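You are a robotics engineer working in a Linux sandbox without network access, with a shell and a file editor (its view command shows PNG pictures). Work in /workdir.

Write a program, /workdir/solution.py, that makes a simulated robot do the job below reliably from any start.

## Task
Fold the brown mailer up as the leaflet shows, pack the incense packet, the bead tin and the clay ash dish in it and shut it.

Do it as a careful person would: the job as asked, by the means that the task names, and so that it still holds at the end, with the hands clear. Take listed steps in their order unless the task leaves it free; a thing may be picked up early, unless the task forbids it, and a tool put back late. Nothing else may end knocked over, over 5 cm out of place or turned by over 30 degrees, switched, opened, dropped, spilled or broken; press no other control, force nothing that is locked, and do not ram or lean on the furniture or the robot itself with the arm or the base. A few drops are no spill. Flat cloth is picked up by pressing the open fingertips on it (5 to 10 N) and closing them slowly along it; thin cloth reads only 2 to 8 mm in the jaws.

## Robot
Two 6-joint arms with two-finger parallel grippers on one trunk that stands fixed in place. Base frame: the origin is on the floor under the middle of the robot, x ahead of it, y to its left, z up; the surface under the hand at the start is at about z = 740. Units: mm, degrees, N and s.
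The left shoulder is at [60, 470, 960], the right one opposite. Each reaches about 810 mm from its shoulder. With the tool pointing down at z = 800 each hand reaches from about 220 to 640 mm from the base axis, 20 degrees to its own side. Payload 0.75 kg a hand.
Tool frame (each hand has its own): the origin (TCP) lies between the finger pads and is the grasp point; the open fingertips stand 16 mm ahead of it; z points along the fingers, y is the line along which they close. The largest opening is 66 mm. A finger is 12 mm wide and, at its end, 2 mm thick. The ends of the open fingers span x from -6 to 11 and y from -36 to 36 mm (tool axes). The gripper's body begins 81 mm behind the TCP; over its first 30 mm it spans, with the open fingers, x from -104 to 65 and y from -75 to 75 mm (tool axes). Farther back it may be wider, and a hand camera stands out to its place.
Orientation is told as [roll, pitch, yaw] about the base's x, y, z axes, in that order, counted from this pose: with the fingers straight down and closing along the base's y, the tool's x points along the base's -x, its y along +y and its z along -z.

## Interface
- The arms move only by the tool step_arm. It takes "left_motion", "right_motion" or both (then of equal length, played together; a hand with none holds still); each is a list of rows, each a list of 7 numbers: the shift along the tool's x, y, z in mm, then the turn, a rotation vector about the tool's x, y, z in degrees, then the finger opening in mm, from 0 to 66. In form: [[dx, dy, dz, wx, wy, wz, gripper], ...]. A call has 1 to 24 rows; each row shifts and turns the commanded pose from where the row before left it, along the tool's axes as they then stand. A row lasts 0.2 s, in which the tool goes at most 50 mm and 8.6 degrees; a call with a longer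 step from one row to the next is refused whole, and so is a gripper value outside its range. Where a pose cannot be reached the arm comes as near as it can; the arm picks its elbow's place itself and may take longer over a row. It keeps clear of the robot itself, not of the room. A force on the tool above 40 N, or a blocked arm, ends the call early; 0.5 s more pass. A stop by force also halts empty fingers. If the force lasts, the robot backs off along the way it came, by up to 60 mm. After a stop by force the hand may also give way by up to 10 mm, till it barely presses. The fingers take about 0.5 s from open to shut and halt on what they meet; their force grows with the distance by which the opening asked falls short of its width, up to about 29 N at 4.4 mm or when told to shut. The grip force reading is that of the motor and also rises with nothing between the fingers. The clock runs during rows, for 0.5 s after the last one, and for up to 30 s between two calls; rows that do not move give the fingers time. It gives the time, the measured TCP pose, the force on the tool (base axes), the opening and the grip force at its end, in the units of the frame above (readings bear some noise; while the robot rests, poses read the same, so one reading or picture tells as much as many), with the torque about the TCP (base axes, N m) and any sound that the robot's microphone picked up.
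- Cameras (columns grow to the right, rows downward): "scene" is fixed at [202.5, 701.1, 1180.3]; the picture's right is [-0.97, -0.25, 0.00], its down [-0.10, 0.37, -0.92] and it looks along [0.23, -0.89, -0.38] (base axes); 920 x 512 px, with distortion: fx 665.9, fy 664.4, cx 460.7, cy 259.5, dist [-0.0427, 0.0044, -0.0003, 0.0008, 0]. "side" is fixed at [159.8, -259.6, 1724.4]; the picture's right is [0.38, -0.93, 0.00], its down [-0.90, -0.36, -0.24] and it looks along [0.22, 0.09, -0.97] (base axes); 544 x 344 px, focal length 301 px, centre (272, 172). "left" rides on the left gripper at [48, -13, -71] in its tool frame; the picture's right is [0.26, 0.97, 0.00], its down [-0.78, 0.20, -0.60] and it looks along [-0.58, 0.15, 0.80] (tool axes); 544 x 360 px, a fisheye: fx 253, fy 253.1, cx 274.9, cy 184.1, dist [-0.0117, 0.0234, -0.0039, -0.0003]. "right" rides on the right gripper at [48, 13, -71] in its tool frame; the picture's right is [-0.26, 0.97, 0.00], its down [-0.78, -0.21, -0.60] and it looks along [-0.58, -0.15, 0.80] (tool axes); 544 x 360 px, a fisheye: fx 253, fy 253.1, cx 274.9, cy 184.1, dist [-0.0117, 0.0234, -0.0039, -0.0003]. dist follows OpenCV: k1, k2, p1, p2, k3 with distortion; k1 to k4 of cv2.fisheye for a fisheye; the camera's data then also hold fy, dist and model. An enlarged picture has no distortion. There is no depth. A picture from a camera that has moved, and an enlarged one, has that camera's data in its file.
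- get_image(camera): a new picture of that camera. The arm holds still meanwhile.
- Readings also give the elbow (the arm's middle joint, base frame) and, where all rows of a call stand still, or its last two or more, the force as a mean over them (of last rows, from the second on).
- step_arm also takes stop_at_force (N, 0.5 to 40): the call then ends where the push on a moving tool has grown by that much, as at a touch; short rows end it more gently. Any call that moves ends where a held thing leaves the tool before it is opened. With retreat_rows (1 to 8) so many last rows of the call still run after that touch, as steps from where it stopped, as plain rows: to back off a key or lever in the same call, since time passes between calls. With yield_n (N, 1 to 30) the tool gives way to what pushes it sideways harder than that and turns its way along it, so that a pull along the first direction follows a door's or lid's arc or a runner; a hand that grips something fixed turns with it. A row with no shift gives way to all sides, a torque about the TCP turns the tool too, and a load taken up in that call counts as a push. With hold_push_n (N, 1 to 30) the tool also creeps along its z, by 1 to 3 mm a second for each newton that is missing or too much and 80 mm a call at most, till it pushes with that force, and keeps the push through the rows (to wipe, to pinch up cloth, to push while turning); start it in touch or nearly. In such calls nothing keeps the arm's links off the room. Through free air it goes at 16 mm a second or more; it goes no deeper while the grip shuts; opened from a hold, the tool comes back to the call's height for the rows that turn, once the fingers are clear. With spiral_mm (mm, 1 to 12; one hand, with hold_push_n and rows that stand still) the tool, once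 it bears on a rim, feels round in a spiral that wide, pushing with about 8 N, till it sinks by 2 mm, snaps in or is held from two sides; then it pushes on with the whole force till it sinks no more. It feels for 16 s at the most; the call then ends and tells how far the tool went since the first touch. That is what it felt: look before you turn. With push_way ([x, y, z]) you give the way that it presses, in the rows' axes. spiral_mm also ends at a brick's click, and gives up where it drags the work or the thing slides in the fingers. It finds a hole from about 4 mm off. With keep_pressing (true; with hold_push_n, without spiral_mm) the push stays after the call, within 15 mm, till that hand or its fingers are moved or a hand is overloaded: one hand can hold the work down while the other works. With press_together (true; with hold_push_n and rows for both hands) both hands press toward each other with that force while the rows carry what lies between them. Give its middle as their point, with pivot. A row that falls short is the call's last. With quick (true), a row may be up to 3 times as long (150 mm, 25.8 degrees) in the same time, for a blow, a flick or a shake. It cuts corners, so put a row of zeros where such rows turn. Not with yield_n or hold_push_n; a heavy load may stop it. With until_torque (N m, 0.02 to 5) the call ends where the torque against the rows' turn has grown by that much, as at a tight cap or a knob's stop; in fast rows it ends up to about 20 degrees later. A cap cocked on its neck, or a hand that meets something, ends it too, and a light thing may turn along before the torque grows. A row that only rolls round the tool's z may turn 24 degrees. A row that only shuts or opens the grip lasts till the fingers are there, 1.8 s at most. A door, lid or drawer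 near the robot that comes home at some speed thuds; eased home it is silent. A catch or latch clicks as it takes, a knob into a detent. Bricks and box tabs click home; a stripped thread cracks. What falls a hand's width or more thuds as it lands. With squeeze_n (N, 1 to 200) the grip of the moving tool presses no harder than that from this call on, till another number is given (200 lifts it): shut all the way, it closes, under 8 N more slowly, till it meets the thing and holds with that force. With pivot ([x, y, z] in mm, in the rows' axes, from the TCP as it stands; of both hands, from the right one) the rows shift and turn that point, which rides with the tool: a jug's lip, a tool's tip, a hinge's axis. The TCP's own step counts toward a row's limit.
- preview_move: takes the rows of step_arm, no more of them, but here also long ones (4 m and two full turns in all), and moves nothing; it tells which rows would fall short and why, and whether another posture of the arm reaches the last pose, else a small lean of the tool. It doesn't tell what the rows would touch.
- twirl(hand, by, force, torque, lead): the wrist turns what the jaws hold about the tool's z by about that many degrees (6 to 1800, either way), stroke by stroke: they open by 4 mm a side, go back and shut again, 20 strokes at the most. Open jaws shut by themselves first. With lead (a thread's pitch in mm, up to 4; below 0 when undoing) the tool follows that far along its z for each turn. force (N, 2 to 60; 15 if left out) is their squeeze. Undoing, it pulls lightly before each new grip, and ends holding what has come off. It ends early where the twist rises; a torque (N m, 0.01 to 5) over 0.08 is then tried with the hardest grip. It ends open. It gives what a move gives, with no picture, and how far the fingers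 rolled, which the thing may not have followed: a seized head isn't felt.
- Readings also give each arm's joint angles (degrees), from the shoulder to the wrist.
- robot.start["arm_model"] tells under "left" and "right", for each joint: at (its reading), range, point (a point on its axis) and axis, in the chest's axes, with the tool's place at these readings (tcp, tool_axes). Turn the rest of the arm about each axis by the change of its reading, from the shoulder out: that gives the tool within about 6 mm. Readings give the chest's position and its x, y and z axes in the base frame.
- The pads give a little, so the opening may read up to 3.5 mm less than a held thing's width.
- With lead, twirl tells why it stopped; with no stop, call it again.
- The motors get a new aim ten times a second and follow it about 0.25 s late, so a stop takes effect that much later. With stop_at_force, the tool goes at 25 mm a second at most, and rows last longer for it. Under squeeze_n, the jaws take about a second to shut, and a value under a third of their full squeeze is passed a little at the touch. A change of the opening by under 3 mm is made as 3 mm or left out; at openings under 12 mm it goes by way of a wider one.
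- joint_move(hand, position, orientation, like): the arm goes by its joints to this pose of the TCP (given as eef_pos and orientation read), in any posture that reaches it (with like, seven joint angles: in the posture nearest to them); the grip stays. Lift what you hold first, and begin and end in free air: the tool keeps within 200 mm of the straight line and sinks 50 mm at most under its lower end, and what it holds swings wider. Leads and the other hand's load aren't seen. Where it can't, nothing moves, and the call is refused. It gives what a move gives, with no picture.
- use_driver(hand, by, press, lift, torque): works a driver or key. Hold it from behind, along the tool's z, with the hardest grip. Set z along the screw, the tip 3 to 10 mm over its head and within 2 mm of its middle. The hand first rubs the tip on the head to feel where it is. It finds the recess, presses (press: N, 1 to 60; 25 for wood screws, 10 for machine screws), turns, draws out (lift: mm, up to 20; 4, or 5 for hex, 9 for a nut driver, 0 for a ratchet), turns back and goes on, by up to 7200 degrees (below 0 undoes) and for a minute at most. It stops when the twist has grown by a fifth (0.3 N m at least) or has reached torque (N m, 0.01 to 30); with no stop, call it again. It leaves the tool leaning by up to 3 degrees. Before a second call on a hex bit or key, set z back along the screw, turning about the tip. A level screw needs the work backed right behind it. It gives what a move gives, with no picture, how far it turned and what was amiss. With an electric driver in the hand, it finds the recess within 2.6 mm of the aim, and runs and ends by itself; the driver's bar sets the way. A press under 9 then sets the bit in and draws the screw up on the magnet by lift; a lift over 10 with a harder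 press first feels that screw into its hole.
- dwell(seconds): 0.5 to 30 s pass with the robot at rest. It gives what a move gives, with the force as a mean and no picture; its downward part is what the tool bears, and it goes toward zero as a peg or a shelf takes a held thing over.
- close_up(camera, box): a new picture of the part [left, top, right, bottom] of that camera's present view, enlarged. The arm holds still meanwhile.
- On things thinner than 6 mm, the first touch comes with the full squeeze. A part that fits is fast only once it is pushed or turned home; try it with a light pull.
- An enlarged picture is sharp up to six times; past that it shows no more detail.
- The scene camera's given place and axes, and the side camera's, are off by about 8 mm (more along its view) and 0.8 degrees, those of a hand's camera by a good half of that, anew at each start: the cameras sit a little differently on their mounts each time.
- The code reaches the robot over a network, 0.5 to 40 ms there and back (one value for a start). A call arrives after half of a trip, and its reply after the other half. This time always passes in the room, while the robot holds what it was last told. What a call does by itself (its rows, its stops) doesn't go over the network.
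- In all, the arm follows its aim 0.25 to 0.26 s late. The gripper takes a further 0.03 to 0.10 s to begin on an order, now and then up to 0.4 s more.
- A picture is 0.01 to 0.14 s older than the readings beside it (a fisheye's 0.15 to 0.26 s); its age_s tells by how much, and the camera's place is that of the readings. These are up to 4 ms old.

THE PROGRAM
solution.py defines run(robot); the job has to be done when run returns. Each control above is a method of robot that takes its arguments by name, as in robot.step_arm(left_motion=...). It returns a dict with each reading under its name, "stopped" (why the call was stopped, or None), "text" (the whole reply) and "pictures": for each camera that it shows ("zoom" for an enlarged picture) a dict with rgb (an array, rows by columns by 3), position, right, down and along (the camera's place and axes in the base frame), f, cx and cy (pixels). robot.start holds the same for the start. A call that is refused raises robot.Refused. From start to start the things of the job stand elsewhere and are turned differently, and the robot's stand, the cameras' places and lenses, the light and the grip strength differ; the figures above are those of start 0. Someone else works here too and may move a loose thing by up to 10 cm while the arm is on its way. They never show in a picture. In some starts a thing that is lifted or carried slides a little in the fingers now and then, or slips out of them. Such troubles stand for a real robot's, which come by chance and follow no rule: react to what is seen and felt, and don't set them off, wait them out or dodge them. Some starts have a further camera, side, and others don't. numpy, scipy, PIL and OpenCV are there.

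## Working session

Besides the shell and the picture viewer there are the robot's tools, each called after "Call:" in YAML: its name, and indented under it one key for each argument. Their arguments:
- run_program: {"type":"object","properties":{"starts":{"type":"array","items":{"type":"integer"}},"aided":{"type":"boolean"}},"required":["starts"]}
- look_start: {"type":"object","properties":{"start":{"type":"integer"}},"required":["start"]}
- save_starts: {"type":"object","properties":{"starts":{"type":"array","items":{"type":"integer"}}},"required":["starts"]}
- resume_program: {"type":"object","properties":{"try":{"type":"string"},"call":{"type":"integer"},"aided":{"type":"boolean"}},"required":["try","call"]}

Start 0 reads:
time: 0.0
left_eef_pos: [350.3, 41.8, 994.7]
left_orientation: [1.1, 0.7, -0.2]
left_wrist_force: [0.1, 0.0, -0.4]
left_wrist_torque: [-0.02, 0.01, -0.01]
left_opening: 66.0
left_grip_force: 0.1
left_joint angles: [55.9, 35.6, 0.0, 49.6, 0.0, 96.1, 55.6]
left_elbow: [185.3, 285.0, 1168.9]
right_eef_pos: [376.6, -412.2, 991.0]
right_orientation: [-0.3, 1.0, 0.0]
right_wrist_force: [0.5, 0.1, 0.0]
right_wrist_torque: [0.0, -0.01, 0.02]
right_opening: 66.0
right_grip_force: 0.0
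right_joint angles: [10.4, -4.8, 0.0, 108.9, -0.1, 76.9, 10.4]
right_elbow: [94.1, -464.0, 1264.2]
chest position: [0.1, 0.0, 960.0]
chest axes: [[1.0, 0.0, 0.0], [0.0, 1.0, 0.0], [0.0, 0.0, 1.0]]
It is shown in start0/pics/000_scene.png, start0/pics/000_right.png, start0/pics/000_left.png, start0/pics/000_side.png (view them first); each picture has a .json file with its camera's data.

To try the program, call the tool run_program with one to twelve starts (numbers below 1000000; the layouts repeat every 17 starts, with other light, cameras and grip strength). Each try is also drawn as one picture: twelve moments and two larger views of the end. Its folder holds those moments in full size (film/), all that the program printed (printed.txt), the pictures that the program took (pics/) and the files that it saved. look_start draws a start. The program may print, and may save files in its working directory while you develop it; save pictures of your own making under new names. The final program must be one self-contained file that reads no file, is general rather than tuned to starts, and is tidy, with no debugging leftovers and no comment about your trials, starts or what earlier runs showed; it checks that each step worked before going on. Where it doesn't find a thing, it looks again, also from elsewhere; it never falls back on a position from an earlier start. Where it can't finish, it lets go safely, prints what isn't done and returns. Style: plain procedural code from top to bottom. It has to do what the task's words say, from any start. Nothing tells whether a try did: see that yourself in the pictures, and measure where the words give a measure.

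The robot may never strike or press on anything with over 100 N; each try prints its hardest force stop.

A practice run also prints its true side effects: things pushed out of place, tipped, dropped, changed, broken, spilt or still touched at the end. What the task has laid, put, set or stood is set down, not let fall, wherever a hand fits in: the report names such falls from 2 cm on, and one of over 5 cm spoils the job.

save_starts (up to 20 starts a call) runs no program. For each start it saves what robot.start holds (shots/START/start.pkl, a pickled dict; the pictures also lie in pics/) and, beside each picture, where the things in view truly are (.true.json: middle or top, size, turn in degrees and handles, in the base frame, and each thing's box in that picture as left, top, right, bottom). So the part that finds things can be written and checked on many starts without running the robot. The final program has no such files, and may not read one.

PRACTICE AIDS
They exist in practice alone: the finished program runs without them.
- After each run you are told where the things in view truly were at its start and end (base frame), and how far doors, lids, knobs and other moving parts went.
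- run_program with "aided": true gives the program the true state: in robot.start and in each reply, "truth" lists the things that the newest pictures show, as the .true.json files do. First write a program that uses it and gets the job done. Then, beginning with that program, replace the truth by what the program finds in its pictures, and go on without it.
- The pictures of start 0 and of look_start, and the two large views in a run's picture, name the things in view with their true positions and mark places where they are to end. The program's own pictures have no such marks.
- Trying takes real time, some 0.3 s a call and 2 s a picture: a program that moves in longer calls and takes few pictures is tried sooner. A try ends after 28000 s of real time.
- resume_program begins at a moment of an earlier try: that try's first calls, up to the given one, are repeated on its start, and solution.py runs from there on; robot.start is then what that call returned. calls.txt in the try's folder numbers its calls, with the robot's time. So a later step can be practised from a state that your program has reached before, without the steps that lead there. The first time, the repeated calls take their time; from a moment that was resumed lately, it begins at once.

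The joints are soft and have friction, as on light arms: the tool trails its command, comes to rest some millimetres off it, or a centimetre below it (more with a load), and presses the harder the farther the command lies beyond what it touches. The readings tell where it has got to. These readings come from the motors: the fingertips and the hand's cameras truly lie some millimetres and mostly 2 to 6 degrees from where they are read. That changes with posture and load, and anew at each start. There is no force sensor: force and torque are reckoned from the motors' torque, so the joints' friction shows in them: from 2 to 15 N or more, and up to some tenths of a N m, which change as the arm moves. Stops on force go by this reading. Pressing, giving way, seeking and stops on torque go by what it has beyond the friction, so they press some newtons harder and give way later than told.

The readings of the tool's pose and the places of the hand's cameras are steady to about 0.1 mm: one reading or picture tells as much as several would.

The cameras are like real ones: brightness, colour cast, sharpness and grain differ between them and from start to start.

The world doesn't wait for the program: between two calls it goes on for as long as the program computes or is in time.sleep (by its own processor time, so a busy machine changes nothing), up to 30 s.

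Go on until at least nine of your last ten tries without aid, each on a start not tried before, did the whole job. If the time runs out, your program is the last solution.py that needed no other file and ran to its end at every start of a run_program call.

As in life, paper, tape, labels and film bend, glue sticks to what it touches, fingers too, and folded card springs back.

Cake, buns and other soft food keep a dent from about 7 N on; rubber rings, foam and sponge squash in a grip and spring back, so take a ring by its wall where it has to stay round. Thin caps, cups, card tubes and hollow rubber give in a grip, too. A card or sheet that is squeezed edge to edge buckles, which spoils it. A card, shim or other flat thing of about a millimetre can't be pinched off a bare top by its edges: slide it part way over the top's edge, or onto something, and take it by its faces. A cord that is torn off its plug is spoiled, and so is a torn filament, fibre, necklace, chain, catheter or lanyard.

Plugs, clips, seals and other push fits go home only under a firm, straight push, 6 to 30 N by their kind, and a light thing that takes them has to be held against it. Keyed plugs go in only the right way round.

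```bash
cd /workdir; ls -laR . | head -50; for f in start0/pics/*.json; do echo $f; cat $f; echo; done; nproc; free -g; python3 -V
```

```text
.:
total 16
drwxr-xr-x  4 agent agent 4096 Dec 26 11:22 .
drwxr-xr-x 22 root  root  4096 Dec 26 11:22 ..
drwxr-xr-x  2 agent agent 4096 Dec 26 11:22 pics
drwxr-xr-x  3 agent agent 4096 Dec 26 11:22 start0

./pics:
total 8
drwxr-xr-x 2 agent agent 4096 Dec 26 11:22 .
drwxr-xr-x 4 agent agent 4096 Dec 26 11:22 ..

./start0:
total 12
drwxr-xr-x 3 agent agent 4096 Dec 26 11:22 .
drwxr-xr-x 4 agent agent 4096 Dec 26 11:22 ..
drwxr-xr-x 2 agent agent 4096 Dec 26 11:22 pics

./start0/pics:
total 1392
drwxr-xr-x 2 agent agent   4096 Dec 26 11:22 .
drwxr-xr-x 3 agent agent   4096 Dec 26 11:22 ..
-rw-r--r-- 1 agent agent    272 Jan  1  1970 000_left.json
-rw-r--r-- 1 agent agent 243555 Jan  1  1970 000_left.png
-rw-r--r-- 1 agent agent    276 Jan  1  1970 000_right.json
-rw-r--r-- 1 agent agent 271843 Jan  1  1970 000_right.png
-rw-r--r-- 1 agent agent    275 Jan  1  1970 000_scene.json
-rw-r--r-- 1 agent agent 582991 Jan  1  1970 000_scene.png
-rw-r--r-- 1 agent agent    196 Jan  1  1970 000_side.json
-rw-r--r-- 1 agent agent 290935 Jan  1  1970 000_side.png
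start0/pics/000_left.json
{"position": [302.6, 28.1, 1065.4], "right": [-0.2511, 0.9678, 0.0214], "down": [0.7843, 0.1904, 0.5903], "along": [0.5672, 0.165, -0.8069], "f": 253.0, "cx": 274.9, "cy": 184.1, "fy": 253.1, "dist": [-0.0117, 0.0234, -0.0039, -0.0003], "model": "fisheye", "age_s": 0.236}
start0/pics/000_right.json
{"position": [328.8, -399.0, 1062.2], "right": [0.2557, 0.9667, -0.0101], "down": [0.7859, -0.2018, 0.5845], "along": [0.563, -0.1574, -0.8113], "f": 253.0, "cx": 274.9, "cy": 184.1, "fy": 253.1, "dist": [-0.0117, 0.0234, -0.0039, -0.0003], "model": "fisheye", "age_s": 0.234}
start0/pics/000_scene.json
{"position": [202.5, 701.1, 1180.3], "right": [-0.9681, -0.2506, 0.0], "down": [-0.096, 0.3707, -0.9238], "along": [0.2315, -0.8943, -0.3829], "f": 665.9, "cx": 460.7, "cy": 259.5, "fy": 664.4, "dist": [-0.0427, 0.0044, -0.0003, 0.0008, 0], "model": "radial", "age_s": 0.031}
start0/pics/000_side.json
{"position": [159.8, -259.6, 1724.4], "right": [0.3753, -0.9269, 0.0], "down": [-0.8999, -0.3644, -0.2395], "along": [0.222, 0.0899, -0.9709], "f": 301.1, "cx": 272.0, "cy": 172.0, "age_s": 0.024}
2
               total        used        free      shared  buff/cache   available
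Mem:               3           0           3           0           0           3
Swap:              0           0           0
Python 3.13.15
```

View /workdir/start0/pics/000_scene.png

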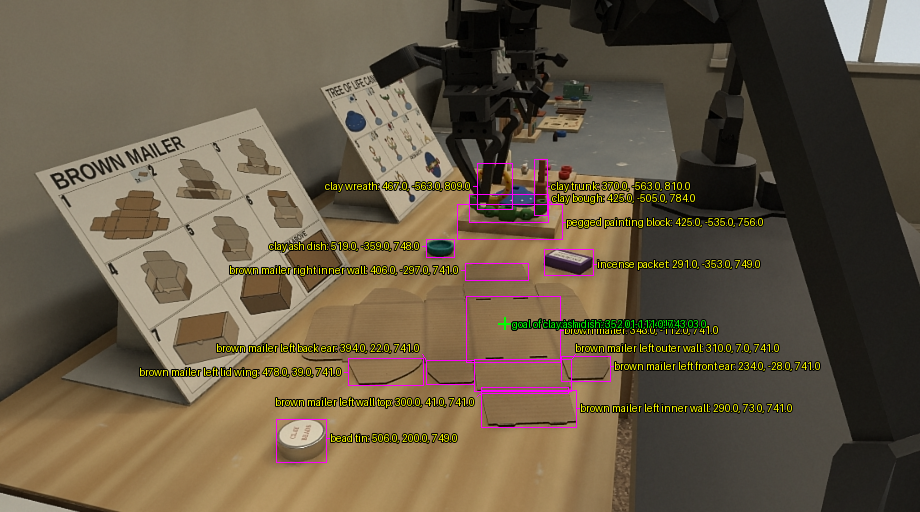

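View /workdir/start0/pics/000_right.png

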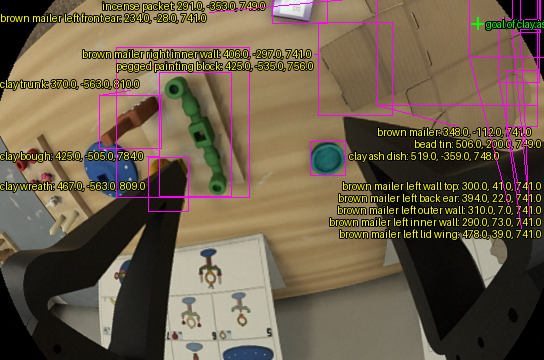

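View /workdir/start0/pics/000_left.png

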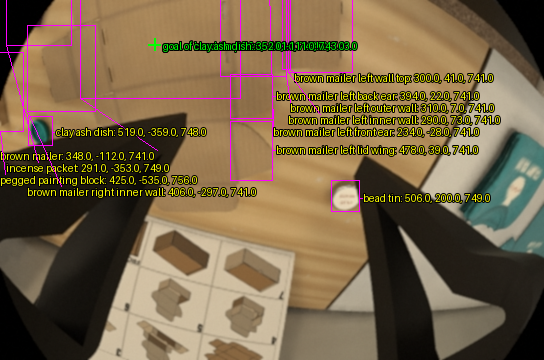

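View /workdir/start0/pics/000_side.png

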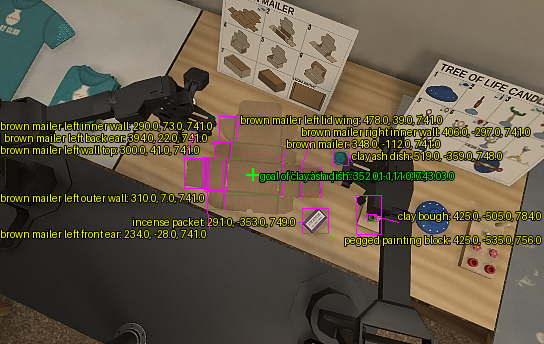

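Call:
save_starts:
  starts: [0,1,2,3,4,5,6,7,8,9,10,11,12,13,14,15,16]

```text
shots/0: start.pkl, pics/000_scene.true.json, pics/000_right.true.json, pics/000_left.true.json, pics/000_side.true.json
shots/1: start.pkl, pics/000_scene.true.json, pics/000_right.true.json, pics/000_left.true.json, pics/000_side.true.json
shots/2: start.pkl, pics/000_scene.true.json, pics/000_right.true.json, pics/000_left.true.json, pics/000_side.true.json
shots/3: start.pkl, pics/000_scene.true.json, pics/000_right.true.json, pics/000_left.true.json, pics/000_side.true.json
shots/4: start.pkl, pics/000_scene.true.json, pics/000_right.true.json, pics/000_left.true.json, pics/000_side.true.json
shots/5: start.pkl, pics/000_scene.true.json, pics/000_right.true.json, pics/000_left.true.json, pics/000_side.true.json
shots/6: start.pkl, pics/000_scene.true.json, pics/000_right.true.json, pics/000_left.true.json, pics/000_side.true.json
shots/7: start.pkl, pics/000_scene.true.json, pics/000_right.true.json, pics/000_left.true.json, pics/000_side.true.json
shots/8: start.pkl, pics/000_scene.true.json, pics/000_right.true.json, pics/000_left.true.json, pics/000_side.true.json
shots/9: start.pkl, pics/000_scene.true.json, pics/000_right.true.json, pics/000_left.true.json, pics/000_side.true.json
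shots/10: start.pkl, pics/000_scene.true.json, pics/000_right.true.json, pics/000_left.true.json, pics/000_side.true.json
shots/11: start.pkl, pics/000_scene.true.json, pics/000_right.true.json, pics/000_left.true.json, pics/000_side.true.json
shots/12: start.pkl, pics/000_scene.true.json, pics/000_right.true.json, pics/000_left.true.json, pics/000_side.true.json
shots/13: start.pkl, pics/000_scene.true.json, pics/000_right.true.json, pics/000_left.true.json, pics/000_side.true.json
shots/14: start.pkl, pics/000_scene.true.json, pics/000_right.true.json, pics/000_left.true.json, pics/000_side.true.json
shots/15: start.pkl, pics/000_scene.true.json, pics/000_right.true.json, pics/000_left.true.json, pics/000_side.true.json
shots/16: start.pkl, pics/000_scene.true.json, pics/000_right.true.json, pics/000_left.true.json, pics/000_side.true.json
```

```bash
cd /workdir; ls -R shots/0; cat shots/0/pics/000_scene.true.json; echo; python3 -c "
import pickle
d=pickle.load(open('shots/0/start.pkl','rb'))
for k,v in d.items():
    if k=='pictures':
        for c,p in v.items(): print(c,{a:(b if a!='rgb' else b.shape) for a,b in p.items()})
    else: print(k,v)
"; pip list 2>/dev/null
```

```text
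shots/0:
pics
start.pkl

shots/0/pics:
000_left.json
000_left.png
000_left.true.json
000_right.json
000_right.png
000_right.true.json
000_scene.json
000_scene.png
000_scene.true.json
000_side.json
000_side.png
000_side.true.json
{"time_s": 0.0, "things": [{"name": "brown mailer", "centre": [348.0, -112.0, 741.0], "size": [186.0, 108.0, 3.0], "yaw": -73.0, "tilt": 0, "foot_top_z": [740.0, 743.0], "box": [466, 296, 560, 362]}, {"name": "incense packet", "centre": [291.0, -353.0, 749.0], "size": [70.0, 44.0, 18.0], "yaw": -23.0, "tilt": 0, "foot_top_z": [740.0, 758.0], "box": [544, 249, 593, 275]}, {"name": "brown mailer inside", "top": [352.0, -111.0, 743.0], "size": [142.0, 81.0], "yaw": -73.0}, {"name": "bead tin", "centre": [506.0, 200.0, 749.0], "size": [50.0, 50.0, 18.0], "yaw": -76.0, "tilt": 0, "foot_top_z": [740.0, 758.0], "box": [276, 419, 326, 462]}, {"name": "clay ash dish", "centre": [519.0, -359.0, 748.0], "size": [50.0, 48.0, 17.0], "yaw": -7.0, "tilt": 0, "foot_top_z": [740.0, 757.0], "box": [426, 239, 454, 257]}, {"name": "clay bough", "centre": [425.0, -505.0, 784.0], "size": [154.0, 22.0, 44.0], "yaw": 0.0, "tilt": 0, "foot_top_z": [762.0, 806.0], "box": [469, 194, 548, 222]}, {"name": "clay trunk", "centre": [370.0, -563.0, 810.0], "size": [30.0, 20.0, 124.0], "yaw": -90.0, "tilt": 0, "foot_top_z": [748.0, 871.0], "box": [534, 159, 547, 215]}, {"name": "clay wreath", "centre": [467.0, -563.0, 809.0], "size": [76.0, 22.0, 95.0], "yaw": 0.0, "tilt": 0, "foot_top_z": [762.0, 857.0], "box": [477, 163, 512, 209]}, {"name": "brown mailer left wall top", "centre": [300.0, 41.0, 741.0], "moves": "turns", "axis": [0.95, 0.3, 0.0], "pivot": [301.0, 37.0, 741.0], "now": 0.0, "shut_open": [90.0, 0.0], "box": [481, 387, 568, 393]}, {"name": "brown mailer left back ear",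 "centre": [394.0, 22.0, 741.0], "handles": [[385.0, 38.0, 741.0]], "moves": "turns", "axis": [0.95, 0.3, 0.0], "pivot": [403.0, 0.0, 741.0], "now": 0.0, "shut_open": [90.0, 0.0], "box": [426, 360, 474, 384]}, {"name": "brown mailer left outer wall", "centre": [310.0, 7.0, 741.0], "moves": "turns", "axis": [0.95, 0.3, 0.0], "pivot": [320.0, -23.0, 741.0], "now": -0.0, "shut_open": [90.0, 0.0], "box": [474, 359, 571, 391]}, {"name": "brown mailer left inner wall", "centre": [290.0, 73.0, 741.0], "handles": [[283.0, 96.0, 741.0]], "moves": "turns", "axis": [0.95, 0.3, 0.0], "pivot": [299.0, 44.0, 741.0], "now": 0.0, "shut_open": [90.0, 0.0], "box": [481, 390, 576, 427]}, {"name": "pegged painting block", "centre": [425.0, -535.0, 756.0], "size": [110.0, 190.0, 32.0], "yaw": -90.0, "tilt": 0, "foot_top_z": [740.0, 772.0], "box": [457, 204, 562, 239]}, {"name": "brown mailer right inner wall", "centre": [406.0, -297.0, 741.0], "handles": [[413.0, -319.0, 741.0]], "moves": "turns", "axis": [-0.95, -0.3, 0.0], "pivot": [396.0, -268.0, 741.0], "now": 0.0, "shut_open": [90.0, 0.0], "box": [465, 263, 528, 280]}, {"name": "brown mailer left lid wing", "centre": [478.0, 39.0, 741.0], "handles": [[481.0, 64.0, 741.0]], "moves": "turns", "axis": [0.95, 0.3, 0.0], "pivot": [483.0, 16.0, 741.0], "now": 0.0, "shut_open": [90.0, 0.0], "box": [348, 358, 423, 385]}, {"name": "brown mailer left front ear", "centre": [234.0, -28.0, 741.0], "handles": [[232.0, -10.0, 741.0]], "moves": "turns", "axis": [0.95, 0.3, 0.0], "pivot": [239.0, -52.0, 741.0], "now": -0.0, "shut_open": [90.0, 0.0], "box": [561, 356, 610, 381]}]}
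stopped None
text time: 0.0
left_eef_pos: [350.3, 41.8, 994.7]
left_orientation: [1.1, 0.7, -0.2]
left_wrist_force: [0.1, 0.0, -0.4]
left_wrist_torque: [-0.02, 0.01, -0.01]
left_opening: 66.0
left_grip_force: 0.1
left_joint angles: [55.9, 35.6, 0.0, 49.6, 0.0, 96.1, 55.6]
left_elbow: [185.3, 285.0, 1168.9]
right_eef_pos: [376.6, -412.2, 991.0]
right_orientation: [-0.3, 1.0, 0.0]
right_wrist_force: [0.5, 0.1, 0.0]
right_wrist_torque: [0.0, -0.01, 0.02]
right_opening: 66.0
right_grip_force: 0.0
right_joint angles: [10.4, -4.8, 0.0, 108.9, -0.1, 76.9, 10.4]
right_elbow: [94.1, -464.0, 1264.2]
chest position: [0.1, 0.0, 960.0]
chest axes: [[1.0, 0.0, 0.0], [0.0, 1.0, 0.0], [0.0, 0.0, 1.0]]
time 0.0
left_eef_pos [350.3, 41.8, 994.7]
left_orientation [1.1, 0.7, -0.2]
left_wrist_force [0.1, 0.0, -0.4]
left_wrist_torque [-0.02, 0.01, -0.01]
left_opening 66.0
left_grip_force 0.1
left_joint angles [55.9, 35.6, 0.0, 49.6, 0.0, 96.1, 55.6]
left_elbow [185.3, 285.0, 1168.9]
right_eef_pos [376.6, -412.2, 991.0]
right_orientation [-0.3, 1.0, 0.0]
right_wrist_force [0.5, 0.1, 0.0]
right_wrist_torque [0.0, -0.01, 0.02]
right_opening 66.0
right_grip_force 0.0
right_joint angles [10.4, -4.8, 0.0, 108.9, -0.1, 76.9, 10.4]
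right_elbow [94.1, -464.0, 1264.2]
chest position [0.1, 0.0, 960.0]
chest axes [[1.0, 0.0, 0.0], [0.0, 1.0, 0.0], [0.0, 0.0, 1.0]]
scene {'position': array([ 202.5,  701.1, 1180.3]), 'right': array([-0.9681, -0.2506,  0.    ]), 'down': array([-0.096 ,  0.3707, -0.9238]), 'along': array([ 0.2315, -0.8943, -0.3829]), 'f': 665.9, 'cx': 460.7, 'cy': 259.5, 'fy': 664.4, 'dist': array([-0.0427,  0.0044, -0.0003,  0.0008,  0.    ]), 'model': 'radial', 'age_s': 0.031, 'rgb': (512, 920, 3)}
right {'position': array([ 328.8, -399. , 1062.2]), 'right': array([ 0.2557,  0.9667, -0.0101]), 'down': array([ 0.7859, -0.2018,  0.5845]), 'along': array([ 0.563 , -0.1574, -0.8113]), 'f': 253.0, 'cx': 274.9, 'cy': 184.1, 'fy': 253.1, 'dist': array([-0.0117,  0.0234, -0.0039, -0.0003]), 'model': 'fisheye', 'age_s': 0.234, 'rgb': (360, 544, 3)}
left {'position': array([ 302.6,   28.1, 1065.4]), 'right': array([-0.2511,  0.9678,  0.0214]), 'down': array([0.7843, 0.1904, 0.5903]), 'along': array([ 0.5672,  0.165 , -0.8069]), 'f': 253.0, 'cx': 274.9, 'cy': 184.1, 'fy': 253.1, 'dist': array([-0.0117,  0.0234, -0.0039, -0.0003]), 'model': 'fisheye', 'age_s': 0.236, 'rgb': (360, 544, 3)}
side {'position': array([ 159.8, -259.6, 1724.4]), 'right': array([ 0.3753, -0.9269,  0.    ]), 'down': array([-0.8999, -0.3644, -0.2395]), 'along': array([ 0.222 ,  0.0899, -0.9709]), 'f': 301.1, 'cx': 272.0, 'cy': 172.0, 'age_s': 0.024, 'rgb': (344, 544, 3)}
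arm_model {'left': {'at': [55.88, 35.61, 0.0, 49.64, 0.0, 96.13, 55.58], 'range': [[-175.0, 175.0], [-104.0, 70.0], [0.0, 0.0], [2.0, 178.0], [-175.0, 175.0], [-105.0, 126.0], [-175.0, 175.0]], 'point': [[60.0, 470.0, -48.1], [60.0, 470.0, 0.0], [60.0, 470.0, 0.0], [185.1, 285.3, 209.2], [297.0, 120.3, 225.8], [352.9, 37.8, 234.1], [351.4, 39.9, 129.4]], 'axis': [[0.0, 0.0, -1.0], [0.8278, 0.561, 0.0], [0.0, 0.0, 0.0], [0.8278, 0.561, 0.0], [-0.559, 0.825, -0.0828], [0.8278, 0.561, 0.0], [0.0135, -0.0199, 0.9997]], 'slides': [False, False, False, False, False, False, False], 'tcp': [350.2, 41.8, 34.4], 'tool_axes': [[-0.9999, 0.0042, 0.0128], [0.0045, 0.9998, 0.0199], [-0.0127, 0.0199, -0.9997]]}, 'right': {'at': [10.45, -4.77, 0.0, 108.87, -0.09, 76.94, 10.39], 'range': [[-175.0, 175.0], [-104.0, 70.0], [0.0, 0.0], [2.0, 178.0], [-175.0, 175.0], [-105.0, 126.0], [-175.0, 175.0]], 'point': [[60.0, -470.0, -48.0], [60.0, -470.0, 0.0], [60.0, -470.0, 0.0], [93.9, -463.8, 303.9], [284.6, -428.6, 255.2], [380.0, -411.0, 230.8], [378.1, -411.5, 126.1]], 'axis': [[0.0, 0.0, 1.0], [-0.1814, 0.9834, 0.0], [0.0, 0.0, 0.0], [-0.1814, 0.9834, 0.0], [0.9538, 0.1759, -0.2437], [-0.1818, 0.9833, -0.0016], [-0.0176, -0.0048, -0.9998]], 'slides': [False, False, False, False, False, False, False], 'tcp': [376.5, -412.0, 31.1], 'tool_axes': [[-0.9999, -0.0006, 0.0168], [-0.0007, 1.0, -0.0048], [-0.0168, -0.0048, -0.9998]]}}
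```

```bash
cd /workdir; python3 -c "
import json,glob
for s in range(17):
    T={}
    for c in ['scene','right','left','side']:
        try:
            for t in json.load(open(f'shots/{s}/pics/000_{c}.true.json'))['things']: T[t['name']]=t
        except Exception as e: pass
    print('== ',s)
    for n in T:
        t=T[n]
        if 'size' in t: print('  ',n,t.get('centre',t.get('top')),t['size'],t['yaw'])
"
python3 -c "
import cv2,numpy as np
ims=[cv2.imread(f'/workdir/shots/{s}/pics/000_side.png') for s in range(17)]
print([i.shape for i in ims])
ims=[cv2.resize(i,(544,344)) for i in ims]
ims+= [ims[0]*0]
cv2.imwrite('/workdir/m_side.png',np.vstack([np.hstack(ims[i*3:i*3+3]) for i in range(6)]))
ims=[cv2.resize(cv2.imread(f'/workdir/shots/{s}/pics/000_scene.png'),(613,341)) for s in range(17)]
ims+= [ims[0]*0]
cv2.imwrite('/workdir/m_scene.png',np.vstack([np.hstack(ims[i*3:i*3+3]) for i in range(6)]))
"; python3 -c "import scipy, cv2, numpy; print(scipy.__version__, cv2.__version__, numpy.__version__)"; python3 -c "import matplotlib"; python3 -c "import mujoco"
```

```text
==  0
   brown mailer [348.0, -112.0, 741.0] [186.0, 108.0, 3.0] -73.0
   incense packet [291.0, -353.0, 749.0] [70.0, 44.0, 18.0] -23.0
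   brown mailer inside [352.0, -111.0, 743.0] [142.0, 81.0] -73.0
   bead tin [506.0, 200.0, 749.0] [50.0, 50.0, 18.0] -76.0
   clay ash dish [519.0, -359.0, 748.0] [50.0, 48.0, 17.0] -7.0
   clay bough [425.0, -505.0, 784.0] [154.0, 22.0, 44.0] 0.0
   clay trunk [370.0, -563.0, 810.0] [30.0, 20.0, 124.0] -90.0
   clay wreath [467.0, -563.0, 809.0] [76.0, 22.0, 95.0] 0.0
   pegged painting block [425.0, -535.0, 756.0] [110.0, 190.0, 32.0] -90.0
==  1
   brown mailer [376.0, -113.0, 741.0] [186.0, 108.0, 3.0] -66.0
   incense packet [413.0, -413.0, 749.0] [70.0, 44.0, 18.0] -134.0
   brown mailer inside [380.0, -112.0, 743.0] [142.0, 81.0] -66.0
   bead tin [515.0, 221.0, 749.0] [50.0, 50.0, 18.0] 30.0
   clay ash dish [558.0, -275.0, 748.0] [50.0, 48.0, 17.0] -139.0
   clay bough [475.0, -505.0, 784.0] [154.0, 22.0, 44.0] 0.0
==  2
   brown mailer [361.0, 95.0, 741.0] [186.0, 108.0, 3.0] -79.0
   incense packet [426.0, -223.0, 749.0] [70.0, 44.0, 18.0] -178.0
   brown mailer inside [365.0, 96.0, 743.0] [142.0, 81.0] -79.0
   bead tin [434.0, 375.0, 749.0] [50.0, 50.0, 18.0] 172.0
   clay ash dish [540.0, -129.0, 748.0] [50.0, 48.0, 17.0] 169.0
==  3
   brown mailer [313.0, -116.0, 741.0] [186.0, 108.0, 3.0] -90.0
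   incense packet [515.0, -301.0, 749.0] [70.0, 44.0, 18.0] 11.0
   brown mailer inside [317.0, -116.0, 743.0] [142.0, 81.0] -90.0
   bead tin [448.0, 181.0, 749.0] [50.0, 50.0, 18.0] 47.0
   clay ash dish [577.0, -416.0, 748.0] [50.0, 48.0, 17.0] 150.0
   clay trunk [420.0, -563.0, 810.0] [30.0, 20.0, 124.0] -90.0
   clay bough [475.0, -505.0, 784.0] [154.0, 22.0, 44.0] 0.0
   clay wreath [517.0, -563.0, 809.0] [76.0, 22.0, 95.0] 0.0
   pegged painting block [475.0, -535.0, 756.0] [110.0, 190.0, 32.0] -90.0
==  4
   brown mailer [373.0, -67.0, 741.0] [186.0, 108.0, 3.0] -77.0
   incense packet [321.0, -357.0, 749.0] [70.0, 44.0, 18.0] 145.0
   brown mailer inside [377.0, -66.0, 743.0] [142.0, 81.0] -77.0
   bead tin [567.0, 291.0, 749.0] [50.0, 50.0, 18.0] 32.0
   clay ash dish [567.0, -237.0, 748.0] [50.0, 48.0, 17.0] -143.0
==  5
   brown mailer [373.0, -81.0, 741.0] [186.0, 108.0, 3.0] -129.0
   incense packet [365.0, -324.0, 749.0] [70.0, 44.0, 18.0] 22.0
   brown mailer inside [376.0, -83.0, 743.0] [142.0, 81.0] -129.0
   bead tin [345.0, 230.0, 749.0] [50.0, 50.0, 18.0] 26.0
   clay ash dish [496.0, -353.0, 748.0] [50.0, 48.0, 17.0] -57.0
==  6
   brown mailer [374.0, -122.0, 741.0] [186.0, 108.0, 3.0] -125.0
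   incense packet [333.0, -414.0, 749.0] [70.0, 44.0, 18.0] 148.0
   brown mailer inside [377.0, -124.0, 743.0] [142.0, 81.0] -125.0
   bead tin [441.0, 177.0, 749.0] [50.0, 50.0, 18.0] 5.0
   clay ash dish [485.0, -408.0, 748.0] [50.0, 48.0, 17.0] 120.0
==  7
   brown mailer [368.0, -8.0, 741.0] [186.0, 108.0, 3.0] -124.0
   incense packet [346.0, -419.0, 749.0] [70.0, 44.0, 18.0] 144.0
   brown mailer inside [372.0, -11.0, 743.0] [142.0, 81.0] -124.0
   bead tin [280.0, 260.0, 749.0] [50.0, 50.0, 18.0] -135.0
   clay ash dish [388.0, -319.0, 748.0] [50.0, 48.0, 17.0] 62.0
   clay bough [425.0, -505.0, 784.0] [154.0, 22.0, 44.0] 0.0
==  8
   brown mailer [361.0, -25.0, 741.0] [186.0, 108.0, 3.0] -110.0
   incense packet [405.0, -299.0, 749.0] [70.0, 44.0, 18.0] -31.0
   brown mailer inside [365.0, -26.0, 743.0] [142.0, 81.0] -110.0
   bead tin [547.0, 171.0, 749.0] [50.0, 50.0, 18.0] -144.0
   clay ash dish [541.0, -300.0, 748.0] [50.0, 48.0, 17.0] -173.0
   clay bough [475.0, -455.0, 784.0] [154.0, 22.0, 44.0] 0.0
   clay trunk [420.0, -513.0, 810.0] [30.0, 20.0, 124.0] -90.0
==  9
   brown mailer [321.0, -183.0, 741.0] [186.0, 108.0, 3.0] -74.0
   incense packet [480.0, -411.0, 749.0] [70.0, 44.0, 18.0] -39.0
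   brown mailer inside [325.0, -182.0, 743.0] [142.0, 81.0] -74.0
   bead tin [422.0, 132.0, 749.0] [50.0, 50.0, 18.0] 165.0
   clay ash dish [571.0, -312.0, 748.0] [50.0, 48.0, 17.0] -9.0
==  10
   brown mailer [380.0, -95.0, 741.0] [186.0, 108.0, 3.0] -115.0
   incense packet [451.0, -367.0, 749.0] [70.0, 44.0, 18.0] 167.0
   brown mailer inside [383.0, -96.0, 743.0] [142.0, 81.0] -115.0
   bead tin [572.0, 183.0, 749.0] [50.0, 50.0, 18.0] -153.0
   clay ash dish [429.0, -290.0, 748.0] [50.0, 48.0, 17.0] -7.0
   clay trunk [420.0, -513.0, 810.0] [30.0, 20.0, 124.0] -90.0
   clay bough [475.0, -455.0, 784.0] [154.0, 22.0, 44.0] 0.0
   clay wreath [517.0, -513.0, 809.0] [76.0, 22.0, 95.0] 0.0
==  11
   brown mailer [357.0, -81.0, 741.0] [186.0, 108.0, 3.0] -72.0
   incense packet [496.0, -391.0, 749.0] [70.0, 44.0, 18.0] -144.0
   brown mailer inside [361.0, -80.0, 743.0] [142.0, 81.0] -72.0
   bead tin [443.0, 259.0, 749.0] [50.0, 50.0, 18.0] 75.0
   clay ash dish [268.0, -304.0, 748.0] [50.0, 48.0, 17.0] 34.0
   clay bough [425.0, -505.0, 784.0] [154.0, 22.0, 44.0] 0.0
==  12
   brown mailer [357.0, -145.0, 741.0] [186.0, 108.0, 3.0] -97.0
   incense packet [308.0, -463.0, 749.0] [70.0, 44.0, 18.0] -121.0
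   brown mailer inside [361.0, -146.0, 743.0] [142.0, 81.0] -97.0
   bead tin [405.0, 168.0, 749.0] [50.0, 50.0, 18.0] 162.0
   clay ash dish [497.0, -410.0, 748.0] [50.0, 48.0, 17.0] 48.0
   clay bough [475.0, -555.0, 784.0] [154.0, 22.0, 44.0] 0.0
==  13
   brown mailer [334.0, 12.0, 741.0] [186.0, 108.0, 3.0] -72.0
   incense packet [500.0, -375.0, 749.0] [70.0, 44.0, 18.0] -170.0
   brown mailer inside [338.0, 13.0, 743.0] [142.0, 81.0] -72.0
   bead tin [446.0, 296.0, 749.0] [50.0, 50.0, 18.0] -21.0
   clay ash dish [586.0, -210.0, 748.0] [50.0, 48.0, 17.0] 59.0
==  14
   brown mailer [366.0, 60.0, 741.0] [186.0, 108.0, 3.0] -110.0
   incense packet [389.0, -274.0, 749.0] [70.0, 44.0, 18.0] 97.0
   brown mailer inside [369.0, 58.0, 743.0] [142.0, 81.0] -110.0
   bead tin [435.0, 346.0, 749.0] [50.0, 50.0, 18.0] -60.0
   clay ash dish [466.0, -223.0, 748.0] [50.0, 48.0, 17.0] -9.0
   clay bough [425.0, -355.0, 784.0] [154.0, 22.0, 44.0] 0.0
   clay wreath [467.0, -413.0, 809.0] [76.0, 22.0, 95.0] 0.0
==  15
   brown mailer [342.0, -92.0, 741.0] [186.0, 108.0, 3.0] -92.0
   incense packet [436.0, -360.0, 749.0] [70.0, 44.0, 18.0] 11.0
   brown mailer inside [346.0, -92.0, 743.0] [142.0, 81.0] -92.0
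   bead tin [267.0, 169.0, 749.0] [50.0, 50.0, 18.0] -30.0
   clay ash dish [425.0, -445.0, 748.0] [50.0, 48.0, 17.0] 13.0
   clay bough [425.0, -555.0, 784.0] [154.0, 22.0, 44.0] 0.0
   clay trunk [370.0, -613.0, 810.0] [30.0, 20.0, 124.0] -90.0
   clay wreath [467.0, -613.0, 809.0] [76.0, 22.0, 95.0] 0.0
   pegged painting block [425.0, -585.0, 756.0] [110.0, 190.0, 32.0] -90.0
==  16
   brown mailer [379.0, -41.0, 741.0] [186.0, 108.0, 3.0] -128.0
   incense packet [375.0, -304.0, 749.0] [70.0, 44.0, 18.0] 80.0
   brown mailer inside [383.0, -43.0, 743.0] [142.0, 81.0] -128.0
   bead tin [403.0, 263.0, 749.0] [50.0, 50.0, 18.0] -176.0
   clay ash dish [266.0, -305.0, 748.0] [50.0, 48.0, 17.0] 52.0
[(344, 544, 3), (344, 544, 3), (344, 544, 3), (344, 544, 3), (344, 544, 3), (344, 544, 3), (344, 544, 3), (344, 544, 3), (344, 544, 3), (344, 544, 3), (344, 544, 3), (344, 544, 3), (344, 544, 3), (344, 544, 3), (344, 544, 3), (344, 544, 3), (344, 544, 3)]
1.16.1 4.12.0 2.3.5Traceback (most recent call last):
  File "<string>", line 1, in <module>
    import matplotlib
ModuleNotFoundError: No module named 'matplotlib'
```

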